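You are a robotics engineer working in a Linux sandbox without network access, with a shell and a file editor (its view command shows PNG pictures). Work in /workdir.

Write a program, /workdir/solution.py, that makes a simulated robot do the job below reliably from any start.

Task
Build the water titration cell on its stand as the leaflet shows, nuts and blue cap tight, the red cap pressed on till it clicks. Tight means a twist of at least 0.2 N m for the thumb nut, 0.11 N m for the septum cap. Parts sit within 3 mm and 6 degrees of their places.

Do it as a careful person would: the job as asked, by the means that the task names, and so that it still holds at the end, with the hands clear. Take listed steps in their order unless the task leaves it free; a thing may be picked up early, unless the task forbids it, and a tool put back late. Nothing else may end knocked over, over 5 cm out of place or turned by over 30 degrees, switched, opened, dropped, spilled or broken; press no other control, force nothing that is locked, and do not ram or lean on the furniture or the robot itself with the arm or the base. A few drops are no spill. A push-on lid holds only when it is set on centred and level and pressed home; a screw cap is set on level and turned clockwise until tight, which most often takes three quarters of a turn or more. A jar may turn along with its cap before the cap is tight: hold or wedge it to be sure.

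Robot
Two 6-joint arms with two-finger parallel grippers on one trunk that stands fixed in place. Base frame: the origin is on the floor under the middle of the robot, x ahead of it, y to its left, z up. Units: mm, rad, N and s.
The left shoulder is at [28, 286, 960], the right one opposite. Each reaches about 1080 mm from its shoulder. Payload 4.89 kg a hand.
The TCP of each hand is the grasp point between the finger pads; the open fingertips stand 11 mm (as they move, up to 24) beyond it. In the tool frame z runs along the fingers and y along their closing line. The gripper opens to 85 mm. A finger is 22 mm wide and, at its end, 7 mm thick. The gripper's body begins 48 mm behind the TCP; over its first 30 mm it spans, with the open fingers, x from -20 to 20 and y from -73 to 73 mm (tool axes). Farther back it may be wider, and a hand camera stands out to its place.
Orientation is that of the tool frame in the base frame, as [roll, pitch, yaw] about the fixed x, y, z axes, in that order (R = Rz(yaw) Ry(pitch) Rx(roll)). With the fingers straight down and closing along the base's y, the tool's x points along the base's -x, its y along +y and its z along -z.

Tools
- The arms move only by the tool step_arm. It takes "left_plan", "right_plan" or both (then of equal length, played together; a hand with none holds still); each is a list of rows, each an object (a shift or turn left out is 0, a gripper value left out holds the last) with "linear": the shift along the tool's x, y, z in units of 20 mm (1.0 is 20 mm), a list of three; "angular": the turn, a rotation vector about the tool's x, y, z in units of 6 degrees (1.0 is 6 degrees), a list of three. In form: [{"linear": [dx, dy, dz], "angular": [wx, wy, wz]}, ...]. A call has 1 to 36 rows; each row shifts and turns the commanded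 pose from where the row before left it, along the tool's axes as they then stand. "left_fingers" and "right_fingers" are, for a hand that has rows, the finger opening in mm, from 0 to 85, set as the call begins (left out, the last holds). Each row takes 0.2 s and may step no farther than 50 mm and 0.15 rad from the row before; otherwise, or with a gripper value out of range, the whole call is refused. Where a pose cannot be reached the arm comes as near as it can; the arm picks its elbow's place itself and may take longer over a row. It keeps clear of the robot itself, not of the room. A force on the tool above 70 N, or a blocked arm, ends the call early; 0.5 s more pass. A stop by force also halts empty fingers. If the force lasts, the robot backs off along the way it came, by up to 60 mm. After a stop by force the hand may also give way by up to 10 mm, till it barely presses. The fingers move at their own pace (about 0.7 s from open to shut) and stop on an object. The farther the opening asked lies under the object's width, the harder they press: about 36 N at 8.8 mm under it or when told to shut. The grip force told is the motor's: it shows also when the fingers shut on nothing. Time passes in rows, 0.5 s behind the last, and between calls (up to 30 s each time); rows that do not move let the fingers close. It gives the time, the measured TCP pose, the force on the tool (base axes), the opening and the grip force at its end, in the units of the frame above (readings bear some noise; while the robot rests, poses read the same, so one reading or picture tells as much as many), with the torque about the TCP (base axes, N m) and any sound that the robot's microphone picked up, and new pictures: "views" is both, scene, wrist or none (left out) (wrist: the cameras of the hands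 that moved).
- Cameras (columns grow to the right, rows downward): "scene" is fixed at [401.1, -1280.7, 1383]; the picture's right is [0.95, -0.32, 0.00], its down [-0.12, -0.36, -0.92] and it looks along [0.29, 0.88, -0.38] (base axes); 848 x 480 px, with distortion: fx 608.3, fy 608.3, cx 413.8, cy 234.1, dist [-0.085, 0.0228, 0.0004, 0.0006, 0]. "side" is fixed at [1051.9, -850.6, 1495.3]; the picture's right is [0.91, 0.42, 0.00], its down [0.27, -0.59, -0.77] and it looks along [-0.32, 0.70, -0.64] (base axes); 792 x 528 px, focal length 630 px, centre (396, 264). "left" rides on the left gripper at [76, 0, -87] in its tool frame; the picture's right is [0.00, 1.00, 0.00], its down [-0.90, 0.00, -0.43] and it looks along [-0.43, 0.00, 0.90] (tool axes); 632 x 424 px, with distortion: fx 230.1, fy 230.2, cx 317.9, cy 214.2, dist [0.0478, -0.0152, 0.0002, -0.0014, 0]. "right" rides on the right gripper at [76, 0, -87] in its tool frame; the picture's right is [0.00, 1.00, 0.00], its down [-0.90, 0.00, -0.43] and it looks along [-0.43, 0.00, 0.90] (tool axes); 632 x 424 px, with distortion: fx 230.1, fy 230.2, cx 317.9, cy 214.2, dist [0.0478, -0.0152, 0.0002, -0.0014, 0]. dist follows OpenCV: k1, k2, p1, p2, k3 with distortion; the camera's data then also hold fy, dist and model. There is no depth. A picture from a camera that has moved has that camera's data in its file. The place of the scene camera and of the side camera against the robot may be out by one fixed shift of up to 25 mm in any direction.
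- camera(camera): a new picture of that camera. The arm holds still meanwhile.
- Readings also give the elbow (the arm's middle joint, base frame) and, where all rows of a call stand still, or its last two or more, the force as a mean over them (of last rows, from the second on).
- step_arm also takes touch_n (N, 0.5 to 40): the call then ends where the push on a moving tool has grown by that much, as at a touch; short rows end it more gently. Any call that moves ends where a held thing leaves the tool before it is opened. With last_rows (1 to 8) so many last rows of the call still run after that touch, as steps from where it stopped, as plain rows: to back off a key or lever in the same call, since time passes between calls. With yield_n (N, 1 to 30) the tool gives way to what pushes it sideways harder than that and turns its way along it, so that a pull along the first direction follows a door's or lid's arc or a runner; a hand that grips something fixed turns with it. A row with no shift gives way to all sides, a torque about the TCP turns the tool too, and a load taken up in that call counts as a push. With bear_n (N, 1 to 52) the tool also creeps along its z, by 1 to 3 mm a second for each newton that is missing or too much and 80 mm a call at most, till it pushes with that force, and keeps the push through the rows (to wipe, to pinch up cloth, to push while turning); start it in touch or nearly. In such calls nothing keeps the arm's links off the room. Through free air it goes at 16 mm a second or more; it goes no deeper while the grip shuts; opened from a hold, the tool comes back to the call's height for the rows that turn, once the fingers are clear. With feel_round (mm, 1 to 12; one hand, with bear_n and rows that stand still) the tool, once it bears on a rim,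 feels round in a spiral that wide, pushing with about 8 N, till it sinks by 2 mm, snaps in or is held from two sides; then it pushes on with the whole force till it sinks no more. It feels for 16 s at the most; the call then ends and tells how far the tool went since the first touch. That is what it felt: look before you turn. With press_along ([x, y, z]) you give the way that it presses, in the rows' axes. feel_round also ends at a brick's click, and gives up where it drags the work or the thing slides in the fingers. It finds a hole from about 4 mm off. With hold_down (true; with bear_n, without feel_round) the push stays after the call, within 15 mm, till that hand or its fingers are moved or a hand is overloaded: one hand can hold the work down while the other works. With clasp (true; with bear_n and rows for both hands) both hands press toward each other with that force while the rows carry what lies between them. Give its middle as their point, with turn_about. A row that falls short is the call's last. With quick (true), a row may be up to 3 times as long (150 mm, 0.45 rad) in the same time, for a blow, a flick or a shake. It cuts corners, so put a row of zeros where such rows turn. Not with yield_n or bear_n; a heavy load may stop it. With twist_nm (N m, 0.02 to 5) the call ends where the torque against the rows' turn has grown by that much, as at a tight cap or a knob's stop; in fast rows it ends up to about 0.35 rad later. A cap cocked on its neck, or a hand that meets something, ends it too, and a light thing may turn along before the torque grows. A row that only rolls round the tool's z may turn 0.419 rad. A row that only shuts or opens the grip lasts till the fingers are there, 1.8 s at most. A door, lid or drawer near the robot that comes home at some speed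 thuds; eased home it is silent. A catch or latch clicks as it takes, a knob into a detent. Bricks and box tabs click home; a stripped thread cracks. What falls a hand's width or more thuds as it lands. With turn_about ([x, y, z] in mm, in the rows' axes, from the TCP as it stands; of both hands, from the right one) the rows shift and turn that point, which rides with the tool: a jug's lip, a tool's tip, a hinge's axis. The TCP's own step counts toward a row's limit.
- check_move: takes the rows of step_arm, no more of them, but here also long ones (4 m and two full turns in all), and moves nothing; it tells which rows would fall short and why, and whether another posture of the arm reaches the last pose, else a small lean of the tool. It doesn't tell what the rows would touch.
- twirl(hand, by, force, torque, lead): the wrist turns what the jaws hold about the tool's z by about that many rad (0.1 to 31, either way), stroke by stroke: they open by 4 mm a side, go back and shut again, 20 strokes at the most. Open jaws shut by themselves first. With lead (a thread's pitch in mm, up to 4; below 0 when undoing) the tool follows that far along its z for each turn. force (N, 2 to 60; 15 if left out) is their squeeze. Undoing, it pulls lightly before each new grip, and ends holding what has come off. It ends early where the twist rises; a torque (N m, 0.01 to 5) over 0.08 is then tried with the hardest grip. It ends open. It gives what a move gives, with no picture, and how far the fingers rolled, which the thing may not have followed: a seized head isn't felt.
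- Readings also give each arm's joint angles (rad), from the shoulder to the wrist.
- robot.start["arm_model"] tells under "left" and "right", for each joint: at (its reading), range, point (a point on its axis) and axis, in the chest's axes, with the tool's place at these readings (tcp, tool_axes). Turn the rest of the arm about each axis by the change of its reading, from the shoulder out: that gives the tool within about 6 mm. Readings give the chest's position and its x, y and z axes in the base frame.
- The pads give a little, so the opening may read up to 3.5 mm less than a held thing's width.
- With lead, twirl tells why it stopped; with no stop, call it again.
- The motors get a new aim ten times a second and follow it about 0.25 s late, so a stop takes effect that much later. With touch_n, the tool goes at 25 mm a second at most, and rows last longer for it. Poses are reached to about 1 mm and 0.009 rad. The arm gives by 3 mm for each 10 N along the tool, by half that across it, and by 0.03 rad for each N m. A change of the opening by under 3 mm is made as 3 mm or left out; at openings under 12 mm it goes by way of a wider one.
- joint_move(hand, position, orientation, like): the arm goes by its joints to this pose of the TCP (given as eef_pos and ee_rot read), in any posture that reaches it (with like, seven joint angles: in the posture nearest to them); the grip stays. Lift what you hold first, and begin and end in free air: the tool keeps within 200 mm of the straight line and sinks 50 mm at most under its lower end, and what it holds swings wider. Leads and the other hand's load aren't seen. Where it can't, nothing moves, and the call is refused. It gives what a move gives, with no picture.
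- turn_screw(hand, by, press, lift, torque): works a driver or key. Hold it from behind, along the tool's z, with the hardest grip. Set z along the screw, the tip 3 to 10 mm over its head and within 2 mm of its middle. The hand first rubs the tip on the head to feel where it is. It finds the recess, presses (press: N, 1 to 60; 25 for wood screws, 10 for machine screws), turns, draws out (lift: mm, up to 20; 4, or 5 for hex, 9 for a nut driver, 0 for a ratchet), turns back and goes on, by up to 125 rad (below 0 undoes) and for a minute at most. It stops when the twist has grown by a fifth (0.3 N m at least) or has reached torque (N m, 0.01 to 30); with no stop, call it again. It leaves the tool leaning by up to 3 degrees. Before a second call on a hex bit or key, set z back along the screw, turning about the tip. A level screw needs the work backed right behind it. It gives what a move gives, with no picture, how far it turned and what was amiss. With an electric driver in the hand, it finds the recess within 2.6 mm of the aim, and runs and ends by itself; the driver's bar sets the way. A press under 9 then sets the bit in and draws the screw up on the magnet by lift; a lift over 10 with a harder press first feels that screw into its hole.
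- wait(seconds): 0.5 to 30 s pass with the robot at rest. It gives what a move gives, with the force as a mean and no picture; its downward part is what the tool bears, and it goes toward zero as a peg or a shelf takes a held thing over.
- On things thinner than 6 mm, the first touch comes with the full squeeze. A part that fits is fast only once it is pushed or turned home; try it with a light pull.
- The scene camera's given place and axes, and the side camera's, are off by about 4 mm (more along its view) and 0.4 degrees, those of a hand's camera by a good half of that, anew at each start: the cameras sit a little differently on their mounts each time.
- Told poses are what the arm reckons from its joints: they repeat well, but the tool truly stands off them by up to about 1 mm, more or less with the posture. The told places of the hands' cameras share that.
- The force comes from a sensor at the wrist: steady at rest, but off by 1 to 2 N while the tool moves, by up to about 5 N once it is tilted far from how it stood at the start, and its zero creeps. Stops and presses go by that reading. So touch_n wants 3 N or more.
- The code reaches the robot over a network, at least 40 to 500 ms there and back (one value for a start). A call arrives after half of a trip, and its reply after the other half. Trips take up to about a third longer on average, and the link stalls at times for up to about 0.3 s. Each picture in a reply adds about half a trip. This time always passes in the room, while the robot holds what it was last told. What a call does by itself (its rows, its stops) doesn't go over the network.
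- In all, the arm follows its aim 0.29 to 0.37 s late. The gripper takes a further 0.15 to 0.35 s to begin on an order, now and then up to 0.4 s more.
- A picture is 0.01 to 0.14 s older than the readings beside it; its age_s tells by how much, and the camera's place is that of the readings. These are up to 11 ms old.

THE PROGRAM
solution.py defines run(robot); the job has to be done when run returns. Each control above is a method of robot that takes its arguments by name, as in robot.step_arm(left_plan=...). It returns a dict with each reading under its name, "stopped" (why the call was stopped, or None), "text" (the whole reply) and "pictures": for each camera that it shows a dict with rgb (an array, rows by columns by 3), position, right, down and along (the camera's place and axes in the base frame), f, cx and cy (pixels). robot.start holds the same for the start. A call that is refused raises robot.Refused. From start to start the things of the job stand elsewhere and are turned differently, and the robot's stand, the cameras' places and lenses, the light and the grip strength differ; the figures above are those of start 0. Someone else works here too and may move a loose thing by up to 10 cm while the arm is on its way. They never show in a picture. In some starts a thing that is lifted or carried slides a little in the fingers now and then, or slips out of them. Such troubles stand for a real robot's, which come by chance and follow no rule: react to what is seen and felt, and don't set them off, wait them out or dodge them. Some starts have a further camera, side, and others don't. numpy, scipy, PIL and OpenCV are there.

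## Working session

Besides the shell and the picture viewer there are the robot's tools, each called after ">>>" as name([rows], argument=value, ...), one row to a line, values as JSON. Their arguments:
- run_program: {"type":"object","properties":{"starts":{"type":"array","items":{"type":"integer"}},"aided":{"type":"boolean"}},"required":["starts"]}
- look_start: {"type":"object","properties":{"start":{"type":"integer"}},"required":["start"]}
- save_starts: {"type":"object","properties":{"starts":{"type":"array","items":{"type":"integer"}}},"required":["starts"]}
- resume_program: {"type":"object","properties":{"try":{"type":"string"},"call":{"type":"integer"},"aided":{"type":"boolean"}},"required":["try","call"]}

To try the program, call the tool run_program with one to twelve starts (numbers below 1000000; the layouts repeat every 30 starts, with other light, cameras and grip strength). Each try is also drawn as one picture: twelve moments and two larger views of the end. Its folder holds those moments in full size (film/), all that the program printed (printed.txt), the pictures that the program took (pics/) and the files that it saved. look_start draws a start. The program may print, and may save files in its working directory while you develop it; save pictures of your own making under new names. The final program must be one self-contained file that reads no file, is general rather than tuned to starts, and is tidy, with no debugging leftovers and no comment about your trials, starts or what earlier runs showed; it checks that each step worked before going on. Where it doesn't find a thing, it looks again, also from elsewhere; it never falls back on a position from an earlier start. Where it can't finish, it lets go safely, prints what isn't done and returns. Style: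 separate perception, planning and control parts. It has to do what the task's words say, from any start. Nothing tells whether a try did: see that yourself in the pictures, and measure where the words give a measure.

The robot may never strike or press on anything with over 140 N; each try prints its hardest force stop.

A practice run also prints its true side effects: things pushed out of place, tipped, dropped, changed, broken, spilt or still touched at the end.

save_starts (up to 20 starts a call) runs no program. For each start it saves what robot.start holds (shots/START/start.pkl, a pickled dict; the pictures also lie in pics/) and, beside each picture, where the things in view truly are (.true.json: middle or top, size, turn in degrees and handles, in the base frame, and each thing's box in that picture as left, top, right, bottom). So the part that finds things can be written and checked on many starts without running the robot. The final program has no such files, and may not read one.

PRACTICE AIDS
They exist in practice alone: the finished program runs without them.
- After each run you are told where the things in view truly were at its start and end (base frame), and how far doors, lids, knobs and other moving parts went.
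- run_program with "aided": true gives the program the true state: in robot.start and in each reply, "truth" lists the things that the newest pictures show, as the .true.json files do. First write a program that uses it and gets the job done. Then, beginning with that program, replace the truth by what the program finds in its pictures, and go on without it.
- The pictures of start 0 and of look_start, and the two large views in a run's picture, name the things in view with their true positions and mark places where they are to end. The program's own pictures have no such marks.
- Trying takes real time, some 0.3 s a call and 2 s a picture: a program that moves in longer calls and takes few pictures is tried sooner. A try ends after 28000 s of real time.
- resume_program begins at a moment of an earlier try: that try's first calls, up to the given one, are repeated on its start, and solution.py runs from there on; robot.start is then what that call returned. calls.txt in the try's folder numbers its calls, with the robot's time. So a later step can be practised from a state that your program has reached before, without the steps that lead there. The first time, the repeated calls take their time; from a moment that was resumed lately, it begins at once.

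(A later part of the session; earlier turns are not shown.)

>>> run_program(starts=[600,606,607,611,612,613,614,615,616,617,618,619])

```text
start 600: the program ran to its end; ended at 1849 s after 874 calls; force stops 0; side effects: none; picture: runs/033_start600/film.png
truly, at the start (base frame, mm): titration cell middle [769.0, 54.0, 780.0], turned 117.0 degrees; cell stirrer middle [814.0, -247.0, 745.0], turned -116.0 degrees; seal ring middle [1048.0, 291.0, 744.0], turned 91.0 degrees; cell cover middle [736.0, 237.0, 752.0], turned 3.0 degrees; septum middle [865.0, -424.0, 771.0], turned -105.0 degrees; electrode bush middle [687.0, -181.0, 752.0], turned -177.0 degrees; bored stopper middle [793.0, -457.0, 751.0], turned 2.0 degrees; indicator electrode middle [917.0, -414.0, 794.0], turned -105.0 degrees; drain tube middle [904.0, -459.0, 788.0], turned -105.0 degrees; generator electrode middle [702.0, -257.0, 783.0], turned 89.0 degrees; drying tube middle [997.0, -81.0, 775.0], turned -42.0 degrees; thumb nut middle [876.0, -236.0, 747.0], turned 155.0 degrees; thumb nut middle [773.0, -177.0, 747.0], turned 141.0 degrees; septum cap middle [989.0, -218.0, 750.0], turned -38.0 degrees; drying tube cap middle [712.0, -110.0, 746.0], turned 175.0 degrees
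truly, at the end (base frame, mm): titration cell middle [870.0, -80.0, 806.0], turned 103.0 degrees; cell stirrer middle [865.0, -83.0, 775.0], turned -90.0 degrees; seal ring middle [870.0, -79.0, 846.0], turned 75.0 degrees; cell cover middle [870.0, -80.0, 862.0], turned -90.0 degrees; septum middle [849.0, -59.0, 875.0], turned -75.0 degrees; electrode bush middle [890.0, -100.0, 873.0], turned -149.0 degrees; bored stopper middle [850.0, -100.0, 873.0], turned 90.0 degrees; indicator electrode middle [890.0, -100.0, 868.0], turned -74.0 degrees; drain tube middle [850.0, -100.0, 858.0], turned -30.0 degrees; generator electrode middle [891.0, -59.0, 857.0], turned 148.0 degrees; drying tube middle [891.0, -59.0, 917.0], turned -42.0 degrees; thumb nut middle [900.0, -8.0, 868.0], turned -148.0 degrees; thumb nut middle [900.0, -152.0, 868.0], turned 177.0 degrees; septum cap middle [850.0, -59.0, 876.0], turned 24.0 degrees; drying tube cap middle [891.0, -59.0, 951.0], turned 175.0 degrees
Trying again, as the cell is not where it was.
Trying again, as the right arm did not get through: stopped in row 11 (right hand): the held thing left the tool; the commanded pose is now the measured one.
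The cell is built.

start 606: the program ran to its end; ended at 1859 s after 875 calls; force stops 0; side effects: none; picture: runs/033_start606/film.png
truly, at the start (base frame, mm): titration cell middle [905.0, 217.0, 780.0], turned -88.0 degrees; cell stirrer middle [884.0, 121.0, 745.0], turned 85.0 degrees; seal ring middle [974.0, 444.0, 744.0], turned 173.0 degrees; cell cover middle [654.0, 335.0, 752.0], turned 130.0 degrees; septum middle [707.0, -249.0, 771.0], turned -103.0 degrees; electrode bush middle [844.0, -47.0, 752.0], turned -150.0 degrees; bored stopper middle [582.0, -225.0, 751.0], turned -131.0 degrees; indicator electrode middle [759.0, -237.0, 794.0], turned -103.0 degrees; drain tube middle [747.0, -282.0, 788.0], turned -103.0 degrees; generator electrode middle [578.0, -74.0, 783.0], turned 51.0 degrees; drying tube middle [919.0, -173.0, 775.0], turned 134.0 degrees; thumb nut middle [583.0, -5.0, 747.0], turned 166.0 degrees; thumb nut middle [654.0, 119.0, 747.0], turned -133.0 degrees; septum cap middle [564.0, 188.0, 750.0], turned -25.0 degrees; drying tube cap middle [574.0, -166.0, 746.0], turned -56.0 degrees; electrode holder middle [741.0, -209.0, 755.0], turned -103.0 degrees
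truly, at the end (base frame, mm): titration cell middle [770.0, 69.0, 806.0], turned -86.0 degrees; seal ring middle [769.0, 70.0, 846.0], turned 159.0 degrees; cell cover middle [770.0, 69.0, 862.0], turned -90.0 degrees; septum middle [749.0, 90.0, 875.0], turned -74.0 degrees; electrode bush middle [791.0, 49.0, 872.0], turned 150.0 degrees; bored stopper middle [749.0, 49.0, 873.0], turned 60.0 degrees; indicator electrode middle [791.0, 49.0, 867.0], turned -73.0 degrees; drain tube middle [749.0, 49.0, 858.0], turned -45.0 degrees; generator electrode middle [790.0, 90.0, 857.0], turned 35.0 degrees; drying tube middle [790.0, 90.0, 917.0], turned 164.0 degrees; thumb nut middle [800.0, -2.0, 868.0], turned -141.0 degrees; thumb nut middle [800.0, 142.0, 868.0], turned -104.0 degrees; septum cap middle [749.0, 90.0, 876.0], turned -4.0 degrees; drying tube cap middle [790.0, 90.0, 951.0], turned -26.0 degrees
The cell is built.

start 607: the program ran to its end; ended at 1994 s after 999 calls; force stops 0; side effects: none; picture: runs/033_start607/film.png
truly, at the start (base frame, mm): titration cell middle [864.0, 142.0, 780.0], turned 16.0 degrees; cell stirrer middle [645.0, -53.0, 745.0], turned 55.0 degrees; seal ring middle [778.0, 323.0, 744.0], turned -45.0 degrees; cell cover middle [648.0, 90.0, 752.0], turned 92.0 degrees; septum middle [830.0, -354.0, 771.0], turned -112.0 degrees; electrode bush middle [805.0, 53.0, 751.0], turned 171.0 degrees; bored stopper middle [736.0, -421.0, 751.0], turned 17.0 degrees; indicator electrode middle [884.0, -351.0, 794.0], turned -112.0 degrees; drain tube middle [865.0, -393.0, 788.0], turned -112.0 degrees; generator electrode middle [935.0, -15.0, 783.0], turned -101.0 degrees; drying tube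 middle [848.0, -459.0, 775.0], turned -59.0 degrees; thumb nut middle [794.0, -529.0, 747.0], turned 169.0 degrees; thumb nut middle [634.0, -171.0, 747.0], turned -105.0 degrees; septum cap middle [943.0, -78.0, 750.0], turned -153.0 degrees; drying tube cap middle [794.0, -478.0, 746.0], turned -152.0 degrees; electrode holder middle [870.0, -320.0, 755.0], turned -112.0 degrees
truly, at the end (base frame, mm): titration cell middle [820.0, -80.0, 806.0], turned -28.0 degrees; cell stirrer middle [835.0, -85.0, 775.0], turned 79.0 degrees; seal ring middle [819.0, -80.0, 846.0], turned -45.0 degrees; cell cover middle [820.0, -79.0, 862.0], turned -90.0 degrees; septum middle [799.0, -59.0, 875.0], turned -91.0 degrees; electrode bush middle [841.0, -100.0, 872.0], turned -150.0 degrees; bored stopper middle [800.0, -100.0, 873.0], turned 108.0 degrees; indicator electrode middle [841.0, -100.0, 867.0], turned -90.0 degrees; drain tube middle [799.0, -100.0, 858.0], turned -44.0 degrees; generator electrode middle [840.0, -59.0, 857.0], turned -52.0 degrees; drying tube middle [840.0, -59.0, 917.0], turned -29.0 degrees; thumb nut middle [850.0, -152.0, 868.0], turned -107.0 degrees; thumb nut middle [850.0, -8.0, 868.0], turned -63.0 degrees; septum cap middle [799.0, -59.0, 876.0], turned 56.0 degrees; drying tube cap middle [840.0, -59.0, 951.0], turned -123.0 degrees
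The cell is built.

start 611: the program ran to its end; ended at 1868 s after 868 calls; force stops 0; side effects: none; picture: runs/033_start611/film.png
truly, at the start (base frame, mm): titration cell middle [830.0, 157.0, 780.0], turned -58.0 degrees; cell stirrer middle [548.0, 13.0, 745.0], turned -160.0 degrees; seal ring middle [714.0, 418.0, 744.0], turned 125.0 degrees; cell cover middle [634.0, 244.0, 752.0], turned -179.0 degrees; septum middle [719.0, -294.0, 771.0], turned -86.0 degrees; electrode bush middle [827.0, -305.0, 752.0], turned 43.0 degrees; bored stopper middle [567.0, -26.0, 751.0], turned -56.0 degrees; indicator electrode middle [765.0, -268.0, 794.0], turned -86.0 degrees; drain tube middle [767.0, -315.0, 788.0], turned -86.0 degrees; generator electrode middle [645.0, -209.0, 783.0], turned -10.0 degrees; drying tube middle [550.0, -266.0, 775.0], turned -68.0 degrees; thumb nut middle [609.0, -390.0, 747.0], turned 141.0 degrees; thumb nut middle [859.0, 4.0, 747.0], turned 41.0 degrees; septum cap middle [690.0, -116.0, 750.0], turned 67.0 degrees; drying tube cap middle [646.0, -304.0, 746.0], turned -23.0 degrees; electrode holder middle [740.0, -247.0, 755.0], turned -86.0 degrees
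truly, at the end (base frame, mm): titration cell middle [719.0, 19.0, 806.0], turned -73.0 degrees; cell stirrer middle [717.0, 23.0, 775.0], turned 72.0 degrees; seal ring middle [719.0, 19.0, 846.0], turned 95.0 degrees; cell cover middle [720.0, 20.0, 862.0], turned -90.0 degrees; septum middle [699.0, 41.0, 875.0], turned -59.0 degrees; electrode bush middle [741.0, 0.0, 872.0], turned 60.0 degrees; bored stopper middle [700.0, 0.0, 873.0], turned -10.0 degrees; indicator electrode middle [741.0, 0.0, 867.0], turned -71.0 degrees; drain tube middle [699.0, 0.0, 858.0], turned -30.0 degrees; generator electrode middle [741.0, 40.0, 857.0], turned 33.0 degrees; drying tube middle [740.0, 40.0, 917.0], turned -39.0 degrees; thumb nut middle [750.0, -52.0, 868.0], turned -161.0 degrees; thumb nut middle [750.0, 92.0, 868.0], turned 133.0 degrees; septum cap middle [699.0, 41.0, 876.0], turned 54.0 degrees; drying tube cap middle [740.0, 40.0, 951.0], turned 7.0 degrees
Trying again, as the cell is not where it was.
The cell is built.

start 612: the program ran to its end; ended at 1795 s after 720 calls; force stops 0; side effects: none; picture: runs/033_start612/film.png
truly, at the start (base frame, mm): titration cell middle [681.0, 70.0, 780.0], turned -149.0 degrees; cell stirrer middle [823.0, 198.0, 745.0], turned -125.0 degrees; seal ring middle [788.0, 340.0, 744.0], turned 58.0 degrees; cell cover middle [568.0, 290.0, 752.0], turned -144.0 degrees; septum middle [792.0, -349.0, 771.0], turned -80.0 degrees; electrode bush middle [806.0, -101.0, 752.0], turned 129.0 degrees; bored stopper middle [552.0, -119.0, 751.0], turned 96.0 degrees; indicator electrode middle [835.0, -318.0, 794.0], turned -80.0 degrees; drain tube middle [842.0, -364.0, 788.0],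 turned -80.0 degrees; generator electrode middle [704.0, -400.0, 783.0], turned -119.0 degrees; drying tube middle [592.0, -301.0, 775.0], turned 1.0 degrees; thumb nut middle [552.0, -46.0, 747.0], turned -28.0 degrees; thumb nut middle [510.0, 72.0, 747.0], turned -102.0 degrees; septum cap middle [518.0, -216.0, 750.0], turned 119.0 degrees; drying tube cap middle [579.0, -387.0, 746.0], turned -144.0 degrees; electrode holder middle [808.0, -300.0, 755.0], turned -80.0 degrees
truly, at the end (base frame, mm): titration cell middle [719.0, -80.0, 806.0], turned -166.0 degrees; cell stirrer middle [735.0, -79.0, 775.0], turned 88.0 degrees; seal ring middle [720.0, -80.0, 846.0], turned 23.0 degrees; cell cover middle [720.0, -79.0, 862.0], turned -90.0 degrees; septum middle [699.0, -59.0, 875.0], turned -64.0 degrees; electrode bush middle [740.0, -100.0, 872.0], turned -30.0 degrees; bored stopper middle [699.0, -99.0, 874.0], turned 155.0 degrees; indicator electrode middle [740.0, -99.0, 867.0], turned -64.0 degrees; drain tube middle [699.0, -99.0, 859.0], turned -20.0 degrees; generator electrode middle [740.0, -59.0, 857.0], turned -59.0 degrees; drying tube middle [740.0, -59.0, 917.0], turned 16.0 degrees; thumb nut middle [750.0, -152.0, 868.0], turned -21.0 degrees; thumb nut middle [750.0, -8.0, 868.0], turned -50.0 degrees; septum cap middle [699.0, -59.0, 876.0], turned 164.0 degrees; drying tube cap middle [740.0, -59.0, 951.0], turned -114.0 degrees
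The cell is built.

start 613: the program ran to its end; ended at 2319 s after 1224 calls; force stops 0; side effects: none; picture: runs/033_start613/film.png
truly, at the start (base frame, mm): titration cell middle [874.0, 294.0, 780.0], turned 152.0 degrees; cell stirrer middle [690.0, 44.0, 745.0], turned -59.0 degrees; seal ring middle [855.0, 499.0, 744.0], turned -90.0 degrees; cell cover middle [688.0, 264.0, 752.0], turned -67.0 degrees; septum middle [725.0, -247.0, 771.0], turned -96.0 degrees; electrode bush middle [625.0, 126.0, 752.0], turned 7.0 degrees; bored stopper middle [932.0, -301.0, 751.0], turned -13.0 degrees; indicator electrode middle [775.0, -230.0, 794.0], turned -96.0 degrees; drain tube middle [769.0, -276.0, 788.0], turned -96.0 degrees; generator electrode middle [940.0, -95.0, 783.0], turned -45.0 degrees; drying tube middle [867.0, -80.0, 751.0], turned 179.0 degrees; thumb nut middle [680.0, 121.0, 747.0], turned -30.0 degrees; thumb nut middle [1042.0, -194.0, 747.0], turned 65.0 degrees; septum cap middle [623.0, -100.0, 750.0], turned -71.0 degrees; drying tube cap middle [852.0, -237.0, 746.0], turned -25.0 degrees; electrode holder middle [753.0, -204.0, 755.0], turned -96.0 degrees
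truly, at the end (base frame, mm): titration cell middle [819.0, 70.0, 806.0], turned 136.0 degrees; cell stirrer middle [811.0, 68.0, 775.0], turned -53.0 degrees; seal ring middle [819.0, 70.0, 846.0], turned -122.0 degrees; cell cover middle [819.0, 70.0, 862.0], turned -90.0 degrees; septum middle [799.0, 90.0, 875.0], turned -66.0 degrees; electrode bush middle [840.0, 49.0, 872.0], turned 3.0 degrees; bored stopper middle [799.0, 50.0, 873.0], turned 61.0 degrees; indicator electrode middle [840.0, 49.0, 867.0], turned -74.0 degrees; drain tube middle [800.0, 50.0, 858.0], turned -37.0 degrees; generator electrode middle [840.0, 91.0, 857.0], turned 1.0 degrees; drying tube middle [840.0, 91.0, 917.0], turned -139.0 degrees; thumb nut middle [850.0, -2.0, 868.0], turned -18.0 degrees; thumb nut middle [850.0, 142.0, 868.0], turned 130.0 degrees; septum cap middle [799.0, 91.0, 876.0], turned -17.0 degrees; drying tube cap middle [840.0, 91.0, 951.0], turned 4.0 degrees
Trying again, as the drying tube is turned another way than it seemed.
Trying again, as the drying tube is turned another way than it seemed.
Trying again, as the drying tube is turned another way than it seemed.
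Trying again, as the drying tube is turned another way than it seemed.
The cell is built.

start 614: the program ran to its end; ended at 744 s after 315 calls; force stops 0; side effects: none; picture: runs/033_start614/film.png
truly, at the start (base frame, mm): titration cell middle [881.0, 219.0, 780.0], turned 169.0 degrees; cell stirrer middle [638.0, -68.0, 745.0], turned 21.0 degrees; seal ring middle [822.0, 374.0, 744.0], turned 97.0 degrees; cell cover middle [635.0, 264.0, 752.0], turned 75.0 degrees; septum middle [864.0, -286.0, 771.0], turned -90.0 degrees; electrode bush middle [656.0, -264.0, 752.0], turned 178.0 degrees; bored stopper middle [862.0, -356.0, 751.0], turned -90.0 degrees; indicator electrode middle [912.0, -263.0, 794.0], turned -90.0 degrees; drain tube middle [911.0, -309.0, 788.0], turned -90.0 degrees; generator electrode middle [790.0, -157.0, 783.0], turned 47.0 degrees; drying tube middle [683.0, -344.0, 775.0], turned 139.0 degrees; thumb nut middle [873.0, -29.0, 747.0], turned 84.0 degrees; thumb nut middle [920.0, 4.0, 747.0], turned 22.0 degrees; septum cap middle [902.0, 72.0, 750.0], turned -171.0 degrees; drying tube cap middle [594.0, -78.0, 746.0], turned -23.0 degrees
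truly, at the end (base frame, mm): titration cell middle [769.0, 19.0, 806.0], turned 153.0 degrees; cell stirrer middle [770.0, 26.0, 775.0], turned -10.0 degrees; seal ring middle [770.0, 19.0, 846.0], turned 66.0 degrees; cell cover middle [769.0, 20.0, 862.0], turned -90.0 degrees; septum middle [864.0, -286.0, 771.0], turned -90.0 degrees; electrode bush middle [656.0, -264.0, 752.0], turned 178.0 degrees; bored stopper middle [862.0, -356.0, 751.0], turned -90.0 degrees; indicator electrode middle [912.0, -263.0, 794.0], turned -90.0 degrees; drain tube middle [911.0, -309.0, 788.0], turned -90.0 degrees; generator electrode middle [790.0, -157.0, 783.0], turned 47.0 degrees; drying tube middle [683.0, -344.0, 775.0], turned 139.0 degrees; thumb nut middle [873.0, -29.0, 747.0], turned 84.0 degrees; thumb nut middle [800.0, 92.0, 868.0], turned 79.0 degrees; septum cap middle [902.0, 72.0, 750.0], turned -171.0 degrees; drying tube cap middle [594.0, -78.0, 746.0], turned -23.0 degrees
Trying again, as the nut is not in the jaws.
Trying again, as the nut is not where it was.
Trying again, as the nut is turned another way than it seemed.
Trying again, as the nut is turned another way than it seemed.
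Trying again, as the nut is turned another way than it seemed.
Trying again, as the nut is not where it was.
Stopped: the nut is turned another way than it seemed.
Not done: nut, nut, septum, blue cap, stopper, bush, drain, indicator, generator, drying tube, red cap.

start 615: the program ran to its end; ended at 1625 s after 677 calls; force stops 0; side effects: none; picture: runs/033_start615/film.png
truly, at the start (base frame, mm): titration cell middle [821.0, 154.0, 780.0], turned -89.0 degrees; cell stirrer middle [894.0, -50.0, 745.0], turned 50.0 degrees; seal ring middle [871.0, 285.0, 744.0], turned -88.0 degrees; cell cover middle [653.0, 297.0, 752.0], turned 71.0 degrees; septum middle [763.0, -307.0, 771.0], turned -103.0 degrees; electrode bush middle [800.0, -411.0, 752.0], turned -114.0 degrees; bored stopper middle [896.0, -324.0, 751.0], turned 138.0 degrees; indicator electrode middle [815.0, -295.0, 794.0], turned -103.0 degrees; drain tube middle [803.0, -340.0, 788.0], turned -103.0 degrees; generator electrode middle [732.0, -493.0, 783.0], turned -49.0 degrees; drying tube middle [683.0, -361.0, 775.0], turned -75.0 degrees; thumb nut middle [656.0, -222.0, 747.0], turned -143.0 degrees; thumb nut middle [604.0, 101.0, 747.0], turned -138.0 degrees; septum cap middle [625.0, -10.0, 750.0], turned -145.0 degrees; drying tube cap middle [554.0, -325.0, 746.0], turned -99.0 degrees; electrode holder middle [797.0, -268.0, 755.0], turned -103.0 degrees
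truly, at the end (base frame, mm): titration cell middle [771.0, -30.0, 806.0], turned -91.0 degrees; cell stirrer middle [777.0, -28.0, 775.0], turned 83.0 degrees; seal ring middle [770.0, -30.0, 846.0], turned -120.0 degrees; cell cover middle [771.0, -30.0, 862.0], turned -90.0 degrees; septum middle [750.0, -10.0, 875.0], turned -90.0 degrees; electrode bush middle [791.0, -50.0, 872.0], turned -67.0 degrees; bored stopper middle [751.0, -50.0, 873.0], turned -149.0 degrees; indicator electrode middle [791.0, -50.0, 867.0], turned -90.0 degrees; drain tube middle [750.0, -50.0, 858.0], turned -43.0 degrees; generator electrode middle [791.0, -9.0, 857.0], turned 11.0 degrees; drying tube middle [791.0, -10.0, 917.0], turned -60.0 degrees; thumb nut middle [800.0, -102.0, 868.0], turned -98.0 degrees; thumb nut middle [800.0, 42.0, 868.0], turned -107.0 degrees; septum cap middle [750.0, -9.0, 876.0], turned -115.0 degrees; drying tube cap middle [791.0, -10.0, 951.0], turned -84.0 degrees
Trying again, as the seal ring is not where it was.
The cell is built.

start 616: the program ran to its end; ended at 1767 s after 831 calls; force stops 0; side effects: none; picture: runs/033_start616/film.png
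truly, at the start (base frame, mm): titration cell middle [845.0, 133.0, 780.0], turned -167.0 degrees; cell stirrer middle [518.0, 86.0, 745.0], turned -121.0 degrees; seal ring middle [774.0, 302.0, 744.0], turned 172.0 degrees; cell cover middle [595.0, 301.0, 752.0], turned -101.0 degrees; septum middle [720.0, -255.0, 771.0], turned -84.0 degrees; electrode bush middle [672.0, -325.0, 752.0], turned -127.0 degrees; bored stopper middle [870.0, -107.0, 751.0], turned 142.0 degrees; indicator electrode middle [766.0, -227.0, 794.0], turned -84.0 degrees; drain tube middle [769.0, -274.0, 788.0], turned -84.0 degrees; generator electrode middle [839.0, -216.0, 783.0], turned -56.0 degrees; drying tube middle [532.0, -41.0, 775.0], turned -56.0 degrees; thumb nut middle [841.0, -2.0, 747.0], turned -9.0 degrees; thumb nut middle [517.0, -173.0, 747.0], turned 89.0 degrees; septum cap middle [550.0, -110.0, 750.0], turned 102.0 degrees; drying tube cap middle [851.0, -62.0, 746.0], turned 116.0 degrees; electrode holder middle [739.0, -207.0, 755.0], turned -84.0 degrees
truly, at the end (base frame, mm): titration cell middle [720.0, 19.0, 806.0], turned 176.0 degrees; cell stirrer middle [727.0, 17.0, 775.0], turned 68.0 degrees; seal ring middle [719.0, 19.0, 846.0], turned 142.0 degrees; cell cover middle [720.0, 20.0, 862.0], turned -90.0 degrees; septum middle [699.0, 40.0, 875.0], turned -61.0 degrees; electrode bush middle [741.0, 0.0, 872.0], turned -113.0 degrees; bored stopper middle [700.0, -1.0, 873.0], turned -155.0 degrees; indicator electrode middle [741.0, 0.0, 867.0], turned -76.0 degrees; drain tube middle [700.0, -1.0, 858.0], turned -23.0 degrees; generator electrode middle [740.0, 40.0, 857.0], turned -12.0 degrees; drying tube middle [740.0, 40.0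, 917.0], turned -56.0 degrees; thumb nut middle [750.0, 92.0, 868.0], turned 160.0 degrees; thumb nut middle [750.0, -52.0, 868.0], turned 136.0 degrees; septum cap middle [699.0, 40.0, 876.0], turned 132.0 degrees; drying tube cap middle [740.0, 40.0, 951.0], turned 116.0 degrees
Trying again, as the bush is not in the jaws.
The cell is built.

start 617: the program ran to its end; ended at 1703 s after 751 calls; force stops 0; side effects: none; picture: runs/033_start617/film.png
truly, at the start (base frame, mm): titration cell middle [965.0, 39.0, 780.0], turned -97.0 degrees; cell stirrer middle [907.0, -175.0, 745.0], turned -87.0 degrees; seal ring middle [909.0, 330.0, 744.0], turned 132.0 degrees; cell cover middle [728.0, 334.0, 752.0], turned -84.0 degrees; septum middle [935.0, -351.0, 771.0], turned -88.0 degrees; electrode bush middle [664.0, -9.0, 752.0], turned 25.0 degrees; bored stopper middle [724.0, -242.0, 751.0], turned 112.0 degrees; indicator electrode middle [983.0, -327.0, 794.0], turned -88.0 degrees; drain tube middle [983.0, -373.0, 788.0], turned -88.0 degrees; generator electrode middle [635.0, -396.0, 783.0], turned -59.0 degrees; drying tube middle [921.0, -61.0, 775.0], turned -43.0 degrees; thumb nut middle [710.0, -126.0, 747.0], turned -131.0 degrees; thumb nut middle [759.0, -420.0, 747.0], turned -44.0 degrees; septum cap middle [617.0, -128.0, 750.0], turned 180.0 degrees; drying tube cap middle [640.0, -337.0, 746.0], turned 10.0 degrees
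truly, at the end (base frame, mm): titration cell middle [820.0, -31.0, 806.0], turned -89.0 degrees; cell stirrer middle [817.0, -35.0, 775.0], turned -102.0 degrees; seal ring middle [820.0, -31.0, 846.0], turned 101.0 degrees; cell cover middle [820.0, -31.0, 862.0], turned -90.0 degrees; septum middle [799.0, -10.0, 875.0], turned -75.0 degrees; electrode bush middle [840.0, -51.0, 872.0], turned 8.0 degrees; bored stopper middle [800.0, -51.0, 873.0], turned -179.0 degrees; indicator electrode middle [840.0, -51.0, 867.0], turned -77.0 degrees; drain tube middle [799.0, -51.0, 858.0], turned -28.0 degrees; generator electrode middle [840.0, -10.0, 857.0], turned -74.0 degrees; drying tube middle [841.0, -10.0, 917.0], turned -28.0 degrees; thumb nut middle [850.0, -102.0, 868.0], turned -98.0 degrees; thumb nut middle [850.0, 42.0, 868.0], turned -3.0 degrees; septum cap middle [799.0, -10.0, 876.0], turned -135.0 degrees; drying tube cap middle [841.0, -10.0, 951.0], turned 26.0 degrees
The cell is built.

start 618: the program ran to its end; ended at 2305 s after 1058 calls; force stops 0; side effects: none; picture: runs/033_start618/film.png
truly, at the start (base frame, mm): titration cell middle [654.0, 54.0, 780.0], turned 1.0 degrees; cell stirrer middle [653.0, -130.0, 745.0], turned -125.0 degrees; seal ring middle [908.0, 317.0, 744.0], turned -7.0 degrees; cell cover middle [676.0, 239.0, 752.0], turned -93.0 degrees; septum middle [824.0, -305.0, 771.0], turned -91.0 degrees; electrode bush middle [929.0, -402.0, 752.0], turned -121.0 degrees; bored stopper middle [752.0, -436.0, 751.0], turned -94.0 degrees; indicator electrode middle [872.0, -283.0, 794.0], turned -91.0 degrees; drain tube middle [870.0, -329.0, 788.0], turned -91.0 degrees; generator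 electrode middle [704.0, -61.0, 783.0], turned -3.0 degrees; drying tube middle [756.0, -161.0, 751.0], turned -176.0 degrees; thumb nut middle [755.0, -338.0, 747.0], turned 179.0 degrees; thumb nut middle [605.0, -176.0, 747.0], turned 127.0 degrees; septum cap middle [629.0, -237.0, 750.0], turned 2.0 degrees; drying tube cap middle [969.0, -325.0, 746.0], turned -166.0 degrees
truly, at the end (base frame, mm): titration cell middle [821.0, -30.0, 806.0], turned -13.0 degrees; cell stirrer middle [805.0, -31.0, 775.0], turned 106.0 degrees; seal ring middle [820.0, -31.0, 846.0], turned -36.0 degrees; cell cover middle [820.0, -30.0, 862.0], turned -90.0 degrees; septum middle [800.0, -10.0, 875.0], turned -75.0 degrees; electrode bush middle [842.0, -51.0, 872.0], turned -90.0 degrees; bored stopper middle [800.0, -51.0, 873.0], turned 0.0 degrees; indicator electrode middle [842.0, -51.0, 867.0], turned -76.0 degrees; drain tube middle [800.0, -51.0, 858.0], turned -32.0 degrees; generator electrode middle [841.0, -10.0, 857.0], turned -40.0 degrees; drying tube middle [841.0, -10.0, 917.0], turned 94.0 degrees; thumb nut middle [850.0, 42.0, 868.0], turned 67.0 degrees; thumb nut middle [850.0, -102.0, 868.0], turned 155.0 degrees; septum cap middle [800.0, -10.0, 876.0], turned 68.0 degrees; drying tube cap middle [841.0, -10.0, 951.0], turned -151.0 degrees
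Trying again, as the right arm did not get through: stopped in row 4 (right hand): the held thing left the tool; the commanded pose is now the measured one.
Trying again, as the right arm did not get through: stopped in row 16 (right hand): the held thing left the tool; the commanded pose is now the measured one.
The cell is built.

start 619: the program ran to its end; ended at 1714 s after 836 calls; force stops 0; side effects: none; picture: runs/033_start619/film.png
truly, at the start (base frame, mm): titration cell middle [686.0, 226.0, 780.0], turned 116.0 degrees; cell stirrer middle [868.0, -76.0, 745.0], turned 64.0 degrees; seal ring middle [957.0, 321.0, 744.0], turned -159.0 degrees; cell cover middle [651.0, 396.0, 752.0], turned -171.0 degrees; septum middle [678.0, -277.0, 771.0], turned -85.0 degrees; electrode bush middle [636.0, -372.0, 752.0], turned -71.0 degrees; bored stopper middle [914.0, -105.0, 751.0], turned 58.0 degrees; indicator electrode middle [724.0, -251.0, 794.0], turned -85.0 degrees; drain tube middle [726.0, -297.0, 788.0], turned -85.0 degrees; generator electrode middle [627.0, 50.0, 783.0], turned 38.0 degrees; drying tube middle [702.0, -101.0, 751.0], turned -85.0 degrees; thumb nut middle [600.0, -75.0, 747.0], turned -11.0 degrees; thumb nut middle [666.0, -16.0, 747.0], turned 82.0 degrees; septum cap middle [550.0, -125.0, 750.0], turned 123.0 degrees; drying tube cap middle [613.0, -244.0, 746.0], turned 85.0 degrees; electrode holder middle [698.0, -230.0, 755.0], turned -85.0 degrees
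truly, at the end (base frame, mm): titration cell middle [770.0, 20.0, 806.0], turned 99.0 degrees; cell stirrer middle [771.0, 20.0, 775.0], turned 91.0 degrees; seal ring middle [769.0, 20.0, 846.0], turned 163.0 degrees; cell cover middle [769.0, 20.0, 862.0], turned -90.0 degrees; septum middle [749.0, 41.0, 875.0], turned -55.0 degrees; electrode bush middle [790.0, 0.0, 872.0], turned -41.0 degrees; bored stopper middle [749.0, 0.0, 873.0], turned 120.0 degrees; indicator electrode middle [790.0, 0.0, 867.0], turned -75.0 degrees; drain tube middle [748.0, 0.0, 858.0], turned -25.0 degrees; generator electrode middle [790.0, 40.0, 857.0], turned 60.0 degrees; drying tube middle [789.0, 41.0, 917.0], turned -116.0 degrees; thumb nut middle [800.0, -52.0, 868.0], turned 27.0 degrees; thumb nut middle [800.0, 92.0, 868.0], turned 127.0 degrees; septum cap middle [749.0, 41.0, 876.0], turned -177.0 degrees; drying tube cap middle [789.0, 41.0, 951.0], turned 100.0 degrees
Trying again, as the left arm did not get through: stopped in row 10 (left hand): the held thing left the tool; the commanded pose is now the measured one.
The cell is built.
```

```bash
cd /workdir; awk '/checkpoint done3/{f=1} f' runs/033_start614/log.txt | grep -vE "^   shot" | cut -c1-200 | awk '/TROUBLE/{n++} n<1' | tail -42; echo ...; awk '/checkpoint done3/{f=1} f' runs/033_start614/log.txt | grep -E "PLAN|STAGE|seen|rival|TROUBLE|locate" | cut -c1-200 | tail -36
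```

```text
   #218 568s l [804.8  94.3 888.5] off [ 0.6  0.2 -0.4] F [0.2 0.6 1.1] T [-0.05  0.11 -0.01] w 32.8 0.1   
   #219 572s l [804.7  83.6 889.5] off [ 2.4 -4.8  0.6] F [ 12.3 -12.3   0.8] T [-0.16 -0.15  0.06] w 23.7 42.2 {'twist_nm': 0.16, 'fingers': 0.0}  
   #220 575s l [806.7  80.8 890.8] off [ 4.4 -7.6  1.9] F [ 2.7 -3.2  2.1] T [0.09 0.01 0.01] w 32.8 0.0 {'fingers': 32.5}  
  stroke 24 False left 2.3 twist 0.09 [ 9.56 -9.09 -1.34] False
   #221 578s l [804.5  92.5 888.4] off [-0.7 -0.6 -0.2] F [-0.1  0.   0.9] T [ 0.    0.04 -0.01] w 32.8 0.0   
   #222 581s l [808.7  93.5 888.6] off [5.4 6.1 0. ] F [ 8.8 -0.6  1. ] T [ 0.06 -0.19 -0.24] w 24.0 42.4 {'twist_nm': 0.16, 'fingers': 0.0} stopped in row 10 (left hand): the torque grew by the amoun
   #223 583s l [808.7  93.5 888.6] off [0. 0. 0.] F [-0.2 -0.   0.9] T [-0.03  0.02 -0.01] w 32.8 0.0 {'fingers': 32.5}  
  stroke 25 False left 0.1 twist -0.26 [ 9.   -0.57  0.06] True
   #224 585s l [803.4  92.3 888.6] off [-2.8 -0.7  0.1] F [-0.   0.5  0.9] T [-0.08 -0.02 -0.03] w 32.8 0.0   
   #225 587s l [802.8  93.3 888.5] off [-0.6  1.  -0.1] F [-1.8  2.1  1.5] T [-0.11 -0.1  -0.13] w 25.6 42.7 {'fingers': 0.0}  
   #226 589s l [803.4  93.4 888.8] off [-2.9  0.6  0.3] F [-8.4  3.2  2.7] T [-0.18  0.05 -0.07] w 25.6 43.2   
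   #227 590s l [804.3  93.2 888.8] off [-2.   0.6  0.3] F [-8.9  3.8  2.8] T [-0.11  0.17 -0.2 ] w 25.3 43.1   
   #228 591s l [804.9  93.3 888.7] off [-1.5  0.9  0.2] F [-6.4  4.7  3. ] T [-0.14  0.11 -0.2 ] w 24.8 42.6   
   #229 592s l [805.5  93.3 888.5] off [-1.   1.1 -0. ] F [-5.4  4.5  3.4] T [-0.06  0.15 -0.04] w 24.3 42.7   
   #230 594s l [806.   93.4 888.5] off [-0.5  1.4 -0. ] F [-3.2  4.   1.4] T [-0.18  0.04  0.02] w 24.0 43.4   
   #231 595s l [805.8  93.3 888.5] off [-0.8  1.5 -0. ] F [-1.7  3.1  1.8] T [-0.03 -0.05  0.21] w 24.0 43.3   
   #232 596s l [805.8  93.1 888.5] off [-0.8  1.6 -0. ] F [-0.8  3.3  2. ] T [-0.03 -0.02  0.27] w 24.3 43.0   
   #233 597s l [806.3  92.9 888.5] off [-0.3  1.6 -0. ] F [-2.4  3.7  1.8] T [ 0.21 -0.01  0.27] w 24.3 42.9   
   #234 599s l [806.8  92.5 888.5] off [ 0.2  1.4 -0. ] F [-0.9  2.5  0.9] T [ 0.19 -0.02  0.27] w 24.8 42.7   
   #235 600s l [807.7  92.3 888.7] off [1.1 1.4 0.2] F [-0.4  3.5  1.5] T [-0.02  0.07  0.12] w 24.8 42.9   
   #236 601s l [808.2  92.  888.6] off [1.6 1.3 0.1] F [5.  1.6 1.9] T [-0.12  0.    0.2 ] w 24.8 42.7   
   #237 602s l [810.5  90.8 889.2] off [3.9 0.4 0.7] F [13.7  0.3  2.7] T [-0.06 -0.19 -0.11] w 22.7 42.7   
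   #238 604s l [811.4  90.1 889.8] off [ 4.9 -0.1  1.3] F [15.7 -1.9  3.1] T [ 0.02 -0.18 -0.01] w 22.1 42.9   
   #239 605s l [811.8  89.3 889.7] off [ 5.3 -0.7  1.2] F [18.8 -3.1  2.9] T [-0.08 -0.3   0.06] w 21.6 43.2   
   #240 606s l [812.1  88.9 889.8] off [ 5.7 -0.9  1.3] F [19.2 -4.4  2.5] T [-0.09 -0.31  0.1 ] w 21.1 42.8   
   #241 608s l [812.4  88.4 889.8] off [ 6.1 -1.2  1.3] F [22.6 -5.2  2.2] T [-0.07 -0.26  0.17] w 20.8 42.7   
   #242 609s l [812.8  88.  889.9] off [ 6.6 -1.4  1.4] F [21.4 -6.4  2.2] T [ 0.03 -0.24  0.26] w 20.3 42.8   
   #243 610s l [816.9  86.9 893.9] off [10.8 -2.3  5.4] F [ 35.4 -11.3   7.4] T [-0.14 -0.56 -0.06] w 0.0 32.5   
   #244 611s l [816.7  86.5 894. ] off [10.7 -2.5  5.5] F [ 35.  -11.    7.1] T [-0.19 -0.64 -0.07] w 0.0 33.0   
   #245 612s l [816.5  86.1 894.3] off [10.6 -2.7  5.8] F [ 35.3 -10.3   6.9] T [-0.13 -0.55 -0.08] w 0.0 32.8   
   #246 614s l [816.2  85.8 894.3] off [10.4 -2.8  5.8] F [ 34.4 -10.4   7.1] T [-0.15 -0.66 -0.02] w 0.0 32.8   
   #247 615s l [816.2  85.6 894.2] off [10.6 -2.8  5.7] F [ 35.3 -11.4   7.4] T [-0.17 -0.6  -0.01] w 0.0 32.9   
   #248 616s l [816.1  85.3 894.2] off [10.6 -3.   5.7] F [ 34.7 -12.6   6.4] T [-0.18 -0.61  0.  ] w 0.0 32.7   
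   #249 617s l [816.   84.9 894.3] off [10.7 -3.2  5.8] F [ 33.9 -12.2   7.5] T [-0.29 -0.62 -0.01] w 0.0 32.6   
   #250 619s l [815.9  84.5 894.3] off [10.7 -3.4  5.8] F [ 34.5 -12.5   7. ] T [-0.24 -0.54 -0.02] w 0.0 33.0   
   #251 620s l [815.7  84.3 894.1] off [10.7 -3.5  5.6] F [ 33.7 -12.9   6.5] T [-0.25 -0.64  0.02] w 0.0 33.2   
   #252 621s l [815.6  83.9 894.1] off [10.8 -3.8  5.6] F [ 33.4 -12.6   6.1] T [-0.2  -0.68  0.02] w 0.0 33.0   
   #253 622s l [815.5  83.6 894.2] off [10.8 -3.9  5.7] F [ 34.  -14.3   6.6] T [-0.2  -0.61  0.01] w 0.0 32.7   
   #254 624s l [815.7  82.9 894.7] off [11.2 -4.5  6.2] F [ 6.7 -1.  -0.8] T [-0.06 -0.07 -0.01] w 0.0 34.3  stopped in row 2 (left hand): the held thing left the tool 
   #255 625s l [814.7  83.  894.6] off [10.4 -4.3  6.1] F [ 40.4 -15.3   6.2] T [-0.31 -0.73 -0.04] w 0.0 34.8   
   #256 628s l [815.3  80.3 890.8] off [11.  -7.   2.3] F [ 42.9 -21.7   1.1] T [-0.53 -0.66 -0.06] w 30.4 0.1 {'fingers': 31.5}  
   #257 630s l [803.1  88.2 933.5] off [-1.2  0.9 -0. ] F [0.2 0.1 1. ] T [-0.03  0.06 -0.02] w 32.0 0.0   
...
PLAN nut left 4.3 tilt [15, 15] hold [ 1.8   0.   28.64] 35.5
   rival -0.11
   seen nut [-0.55  0.75  0.14] 0.65
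TROUBLE the nut is not in the jaws
PLAN nut left 2.5 tilt [2, 0] hold [ 0.    0.   26.46] 35.5
   rival -0.13
   seen nut [-0.83  1.94 -0.  ] 0.02
TROUBLE the nut is not where it was
   locate nut [(0.42, array([800.,  91., 881.]), 1.0), (0.4, array([788.,  42., 880.]), 1.0)]
   locate nut [(0.7, array([801.,  92., 878.]), 1.0), (0.53, array([790.,  43., 879.]), 1.0)]
PLAN nut left 2.3 tilt [1, 0] hold [ 0.    0.   26.46] 35.5
   rival 0.25
   seen nut [  2.95  -1.14 -13.04] 0.61
TROUBLE the nut is turned another way than it seemed
STAGE nut left 5.5 [747.3  289.84 758.5 ] -1.0 0.0 [39, 45] 25.5
   rival 0.24
   seen nut [14.48  5.39 10.03] 0.37
TROUBLE the nut is turned another way than it seemed
PLAN nut left 2.4 tilt [10, 0] hold [ 0.    0.   26.46] 35.5
   rival 0.18
   seen nut [ -4.4   -2.36 -16.61] 0.56
TROUBLE the nut is turned another way than it seemed
STAGE nut left 5.3 [747.3  289.84 758.5 ] -1.0 0.0 [48, 38] 25.5
   rival 0.03
   seen nut [ 7.72  2.76 12.72] 0.09
TROUBLE the nut is not where it was
   locate nut [(0.43, array([801.,  92., 880.]), 1.0), (0.42, array([790.,  43., 879.]), 1.0)]
   locate nut [(0.7, array([801.,  92., 878.]), 1.0), (0.51, array([801.,  92., 881.]), -1.0)]
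PLAN nut left 2.3 tilt [2, 0] hold [ 0.    0.   26.46] 35.5
   rival 0.14
   seen nut [  3.53   0.62 -13.69] 0.57
TROUBLE the nut is turned another way than it seemed
```

```bash
cd /workdir && grep -E "stirrer" runs/033_start606/log.txt | cut -c1-200; echo; grep -E "drying tube|rival" runs/033_start613/log.txt | cut -c1-200 | grep -B2 -E "drying" | head -70
```

```text
   locate stirrer [(0.51, array([885., 121., 745.]), -0.0), (0.24, array([528., -46., 744.]), -0.0)]
PLAN stirrer left 3.7 tilt [1, 0] hold [-21.5   0.   12.5] 19
   seen stirrer [ 0.92 -1.71  0.06] 0.62
   LEFT stirrer 0.8 of 0
   AIM stirrer left yaw 90 vision [-0.44  0.77] final [-0.79  0.53]
   SIGHT stirrer [-3.94  3.89  0.  ] 0.43 2

   locate drying tube [(0.51, array([867., -84., 751.]), 0.0), (0.19, array([1097.,  354.,  775.]), 1.0)]
STAGE drying tube right 5.3 [ 850.81 -410.62  740.  ] 0.0 1.0 [37, 52] 22
   rival -0.18
   rival -0.37
   seen drying tube [-0.45  1.2  -0.1 ] 0.4
--
   rival -0.24
   rival -0.36
PLAN drying tube right 3.7 tilt [15, 15] hold [-3.25  0.   62.32] 32
   rival 0.04
   seen drying tube [-23.83   0.13 -66.07] 0.53
TROUBLE the drying tube is turned another way than it seemed
STAGE drying tube right 4.7 [ 786.5  -434.39  757.  ] -1.0 0.0 [38, 52] 22
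   rival -0.21
   seen drying tube [-2.41 -0.38  1.88] 0.55
   locate drying tube [(0.51, array([ 757., -409.,  751.]), -0.0), (0.17, array([ 758., -409.,  775.]), 1.0)]
   locate drying tube [(0.53, array([ 757., -409.,  751.]), -0.0), (0.21, array([ 766., -415.,  775.]), -1.0)]
STAGE drying tube right 4.8 [ 760.81 -410.62  740.  ] -0.0 1.0 [53, 38] 22
   rival -0.07
   rival -0.27
   seen drying tube [-0.59  0.38 -1.12] 0.43
PLAN drying tube right 3.6 tilt [15, 15] hold [-3.25  0.   62.32] 32
   rival 0.06
   seen drying tube [-25.29   0.95 -65.72] 0.55
TROUBLE the drying tube is turned another way than it seemed
STAGE drying tube right 4.7 [ 786.5  -434.39  757.  ] -1.0 0.0 [38, 52] 22
   rival -0.18
   seen drying tube [-2.73 -0.81  2.13] 0.55
   locate drying tube [(0.55, array([ 759., -408.,  751.]), 0.0), (0.16, array([ 759., -408.,  775.]), 1.0)]
   locate drying tube [(0.52, array([ 758., -408.,  751.]), -0.0), (0.2, array([ 765., -416.,  775.]), 1.0)]
STAGE drying tube right 4.8 [ 760.81 -410.62  740.  ] -0.0 1.0 [53, 38] 22
   rival -0.15
   rival -0.35
   seen drying tube [-1.93  0.33 -0.89] 0.52
PLAN drying tube right 3.6 tilt [15, 15] hold [-3.25  0.   62.32] 32
   rival 0.03
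   seen drying tube [-24.56   0.2  -65.89] 0.54
TROUBLE the drying tube is turned another way than it seemed
STAGE drying tube right 4.7 [ 786.5  -434.39  757.  ] -1.0 0.0 [38, 52] 22
   rival -0.15
   seen drying tube [-2.44 -0.5   1.89] 0.53
   locate drying tube [(0.49, array([ 760., -408.,  751.]), 0.0), (0.15, array([ 761., -408.,  775.]), 1.0)]
   locate drying tube [(0.54, array([ 760., -408.,  751.]), -0.0), (0.2, array([ 767., -416.,  775.]), -1.0)]
STAGE drying tube right 4.8 [ 760.81 -410.62  740.  ] -0.0 1.0 [53, 38] 22
   rival -0.16
   rival -0.35
   seen drying tube [-2.4   0.57 -0.88] 0.51
PLAN drying tube right 3.6 tilt [15, 15] hold [-3.25  0.   62.32] 32
   rival 0.04
   seen drying tube [-24.48   0.34 -65.9 ] 0.56
TROUBLE the drying tube is turned another way than it seemed
STAGE drying tube right 4.7 [ 786.5  -434.39  757.  ] -1.0 0.0 [38, 52] 22
   rival -0.15
   seen drying tube [-2.25 -0.29  1.74] 0.53
   locate drying tube [(0.54, array([ 765., -410.,  751.]), -0.0), (0.16, array([ 766., -410.,  775.]), 1.0)]
   locate drying tube [(0.53, array([ 765., -409.,  751.]), -0.0), (0.2, array([ 773., -416.,  775.]), -1.0)]
STAGE drying tube right 4.8 [ 760.81 -410.62  740.  ] -0.0 1.0 [39, 52] 22
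   rival -0.08
   rival -0.33
   seen drying tube [-1.33  0.12 -0.37] 0.42
PLAN drying tube right 3.6 tilt [15, 15] hold [-3.25  0.   62.32] 32
   rival -0.04
   seen drying tube [-1.51  0.45  0.41] 0.58
   LEFT drying tube 0.4 of 18
   AIM drying tube right yaw -150 vision [-2.55 -0.27] final [-0.58  1.27]
   TOP drying tube 0.7
```

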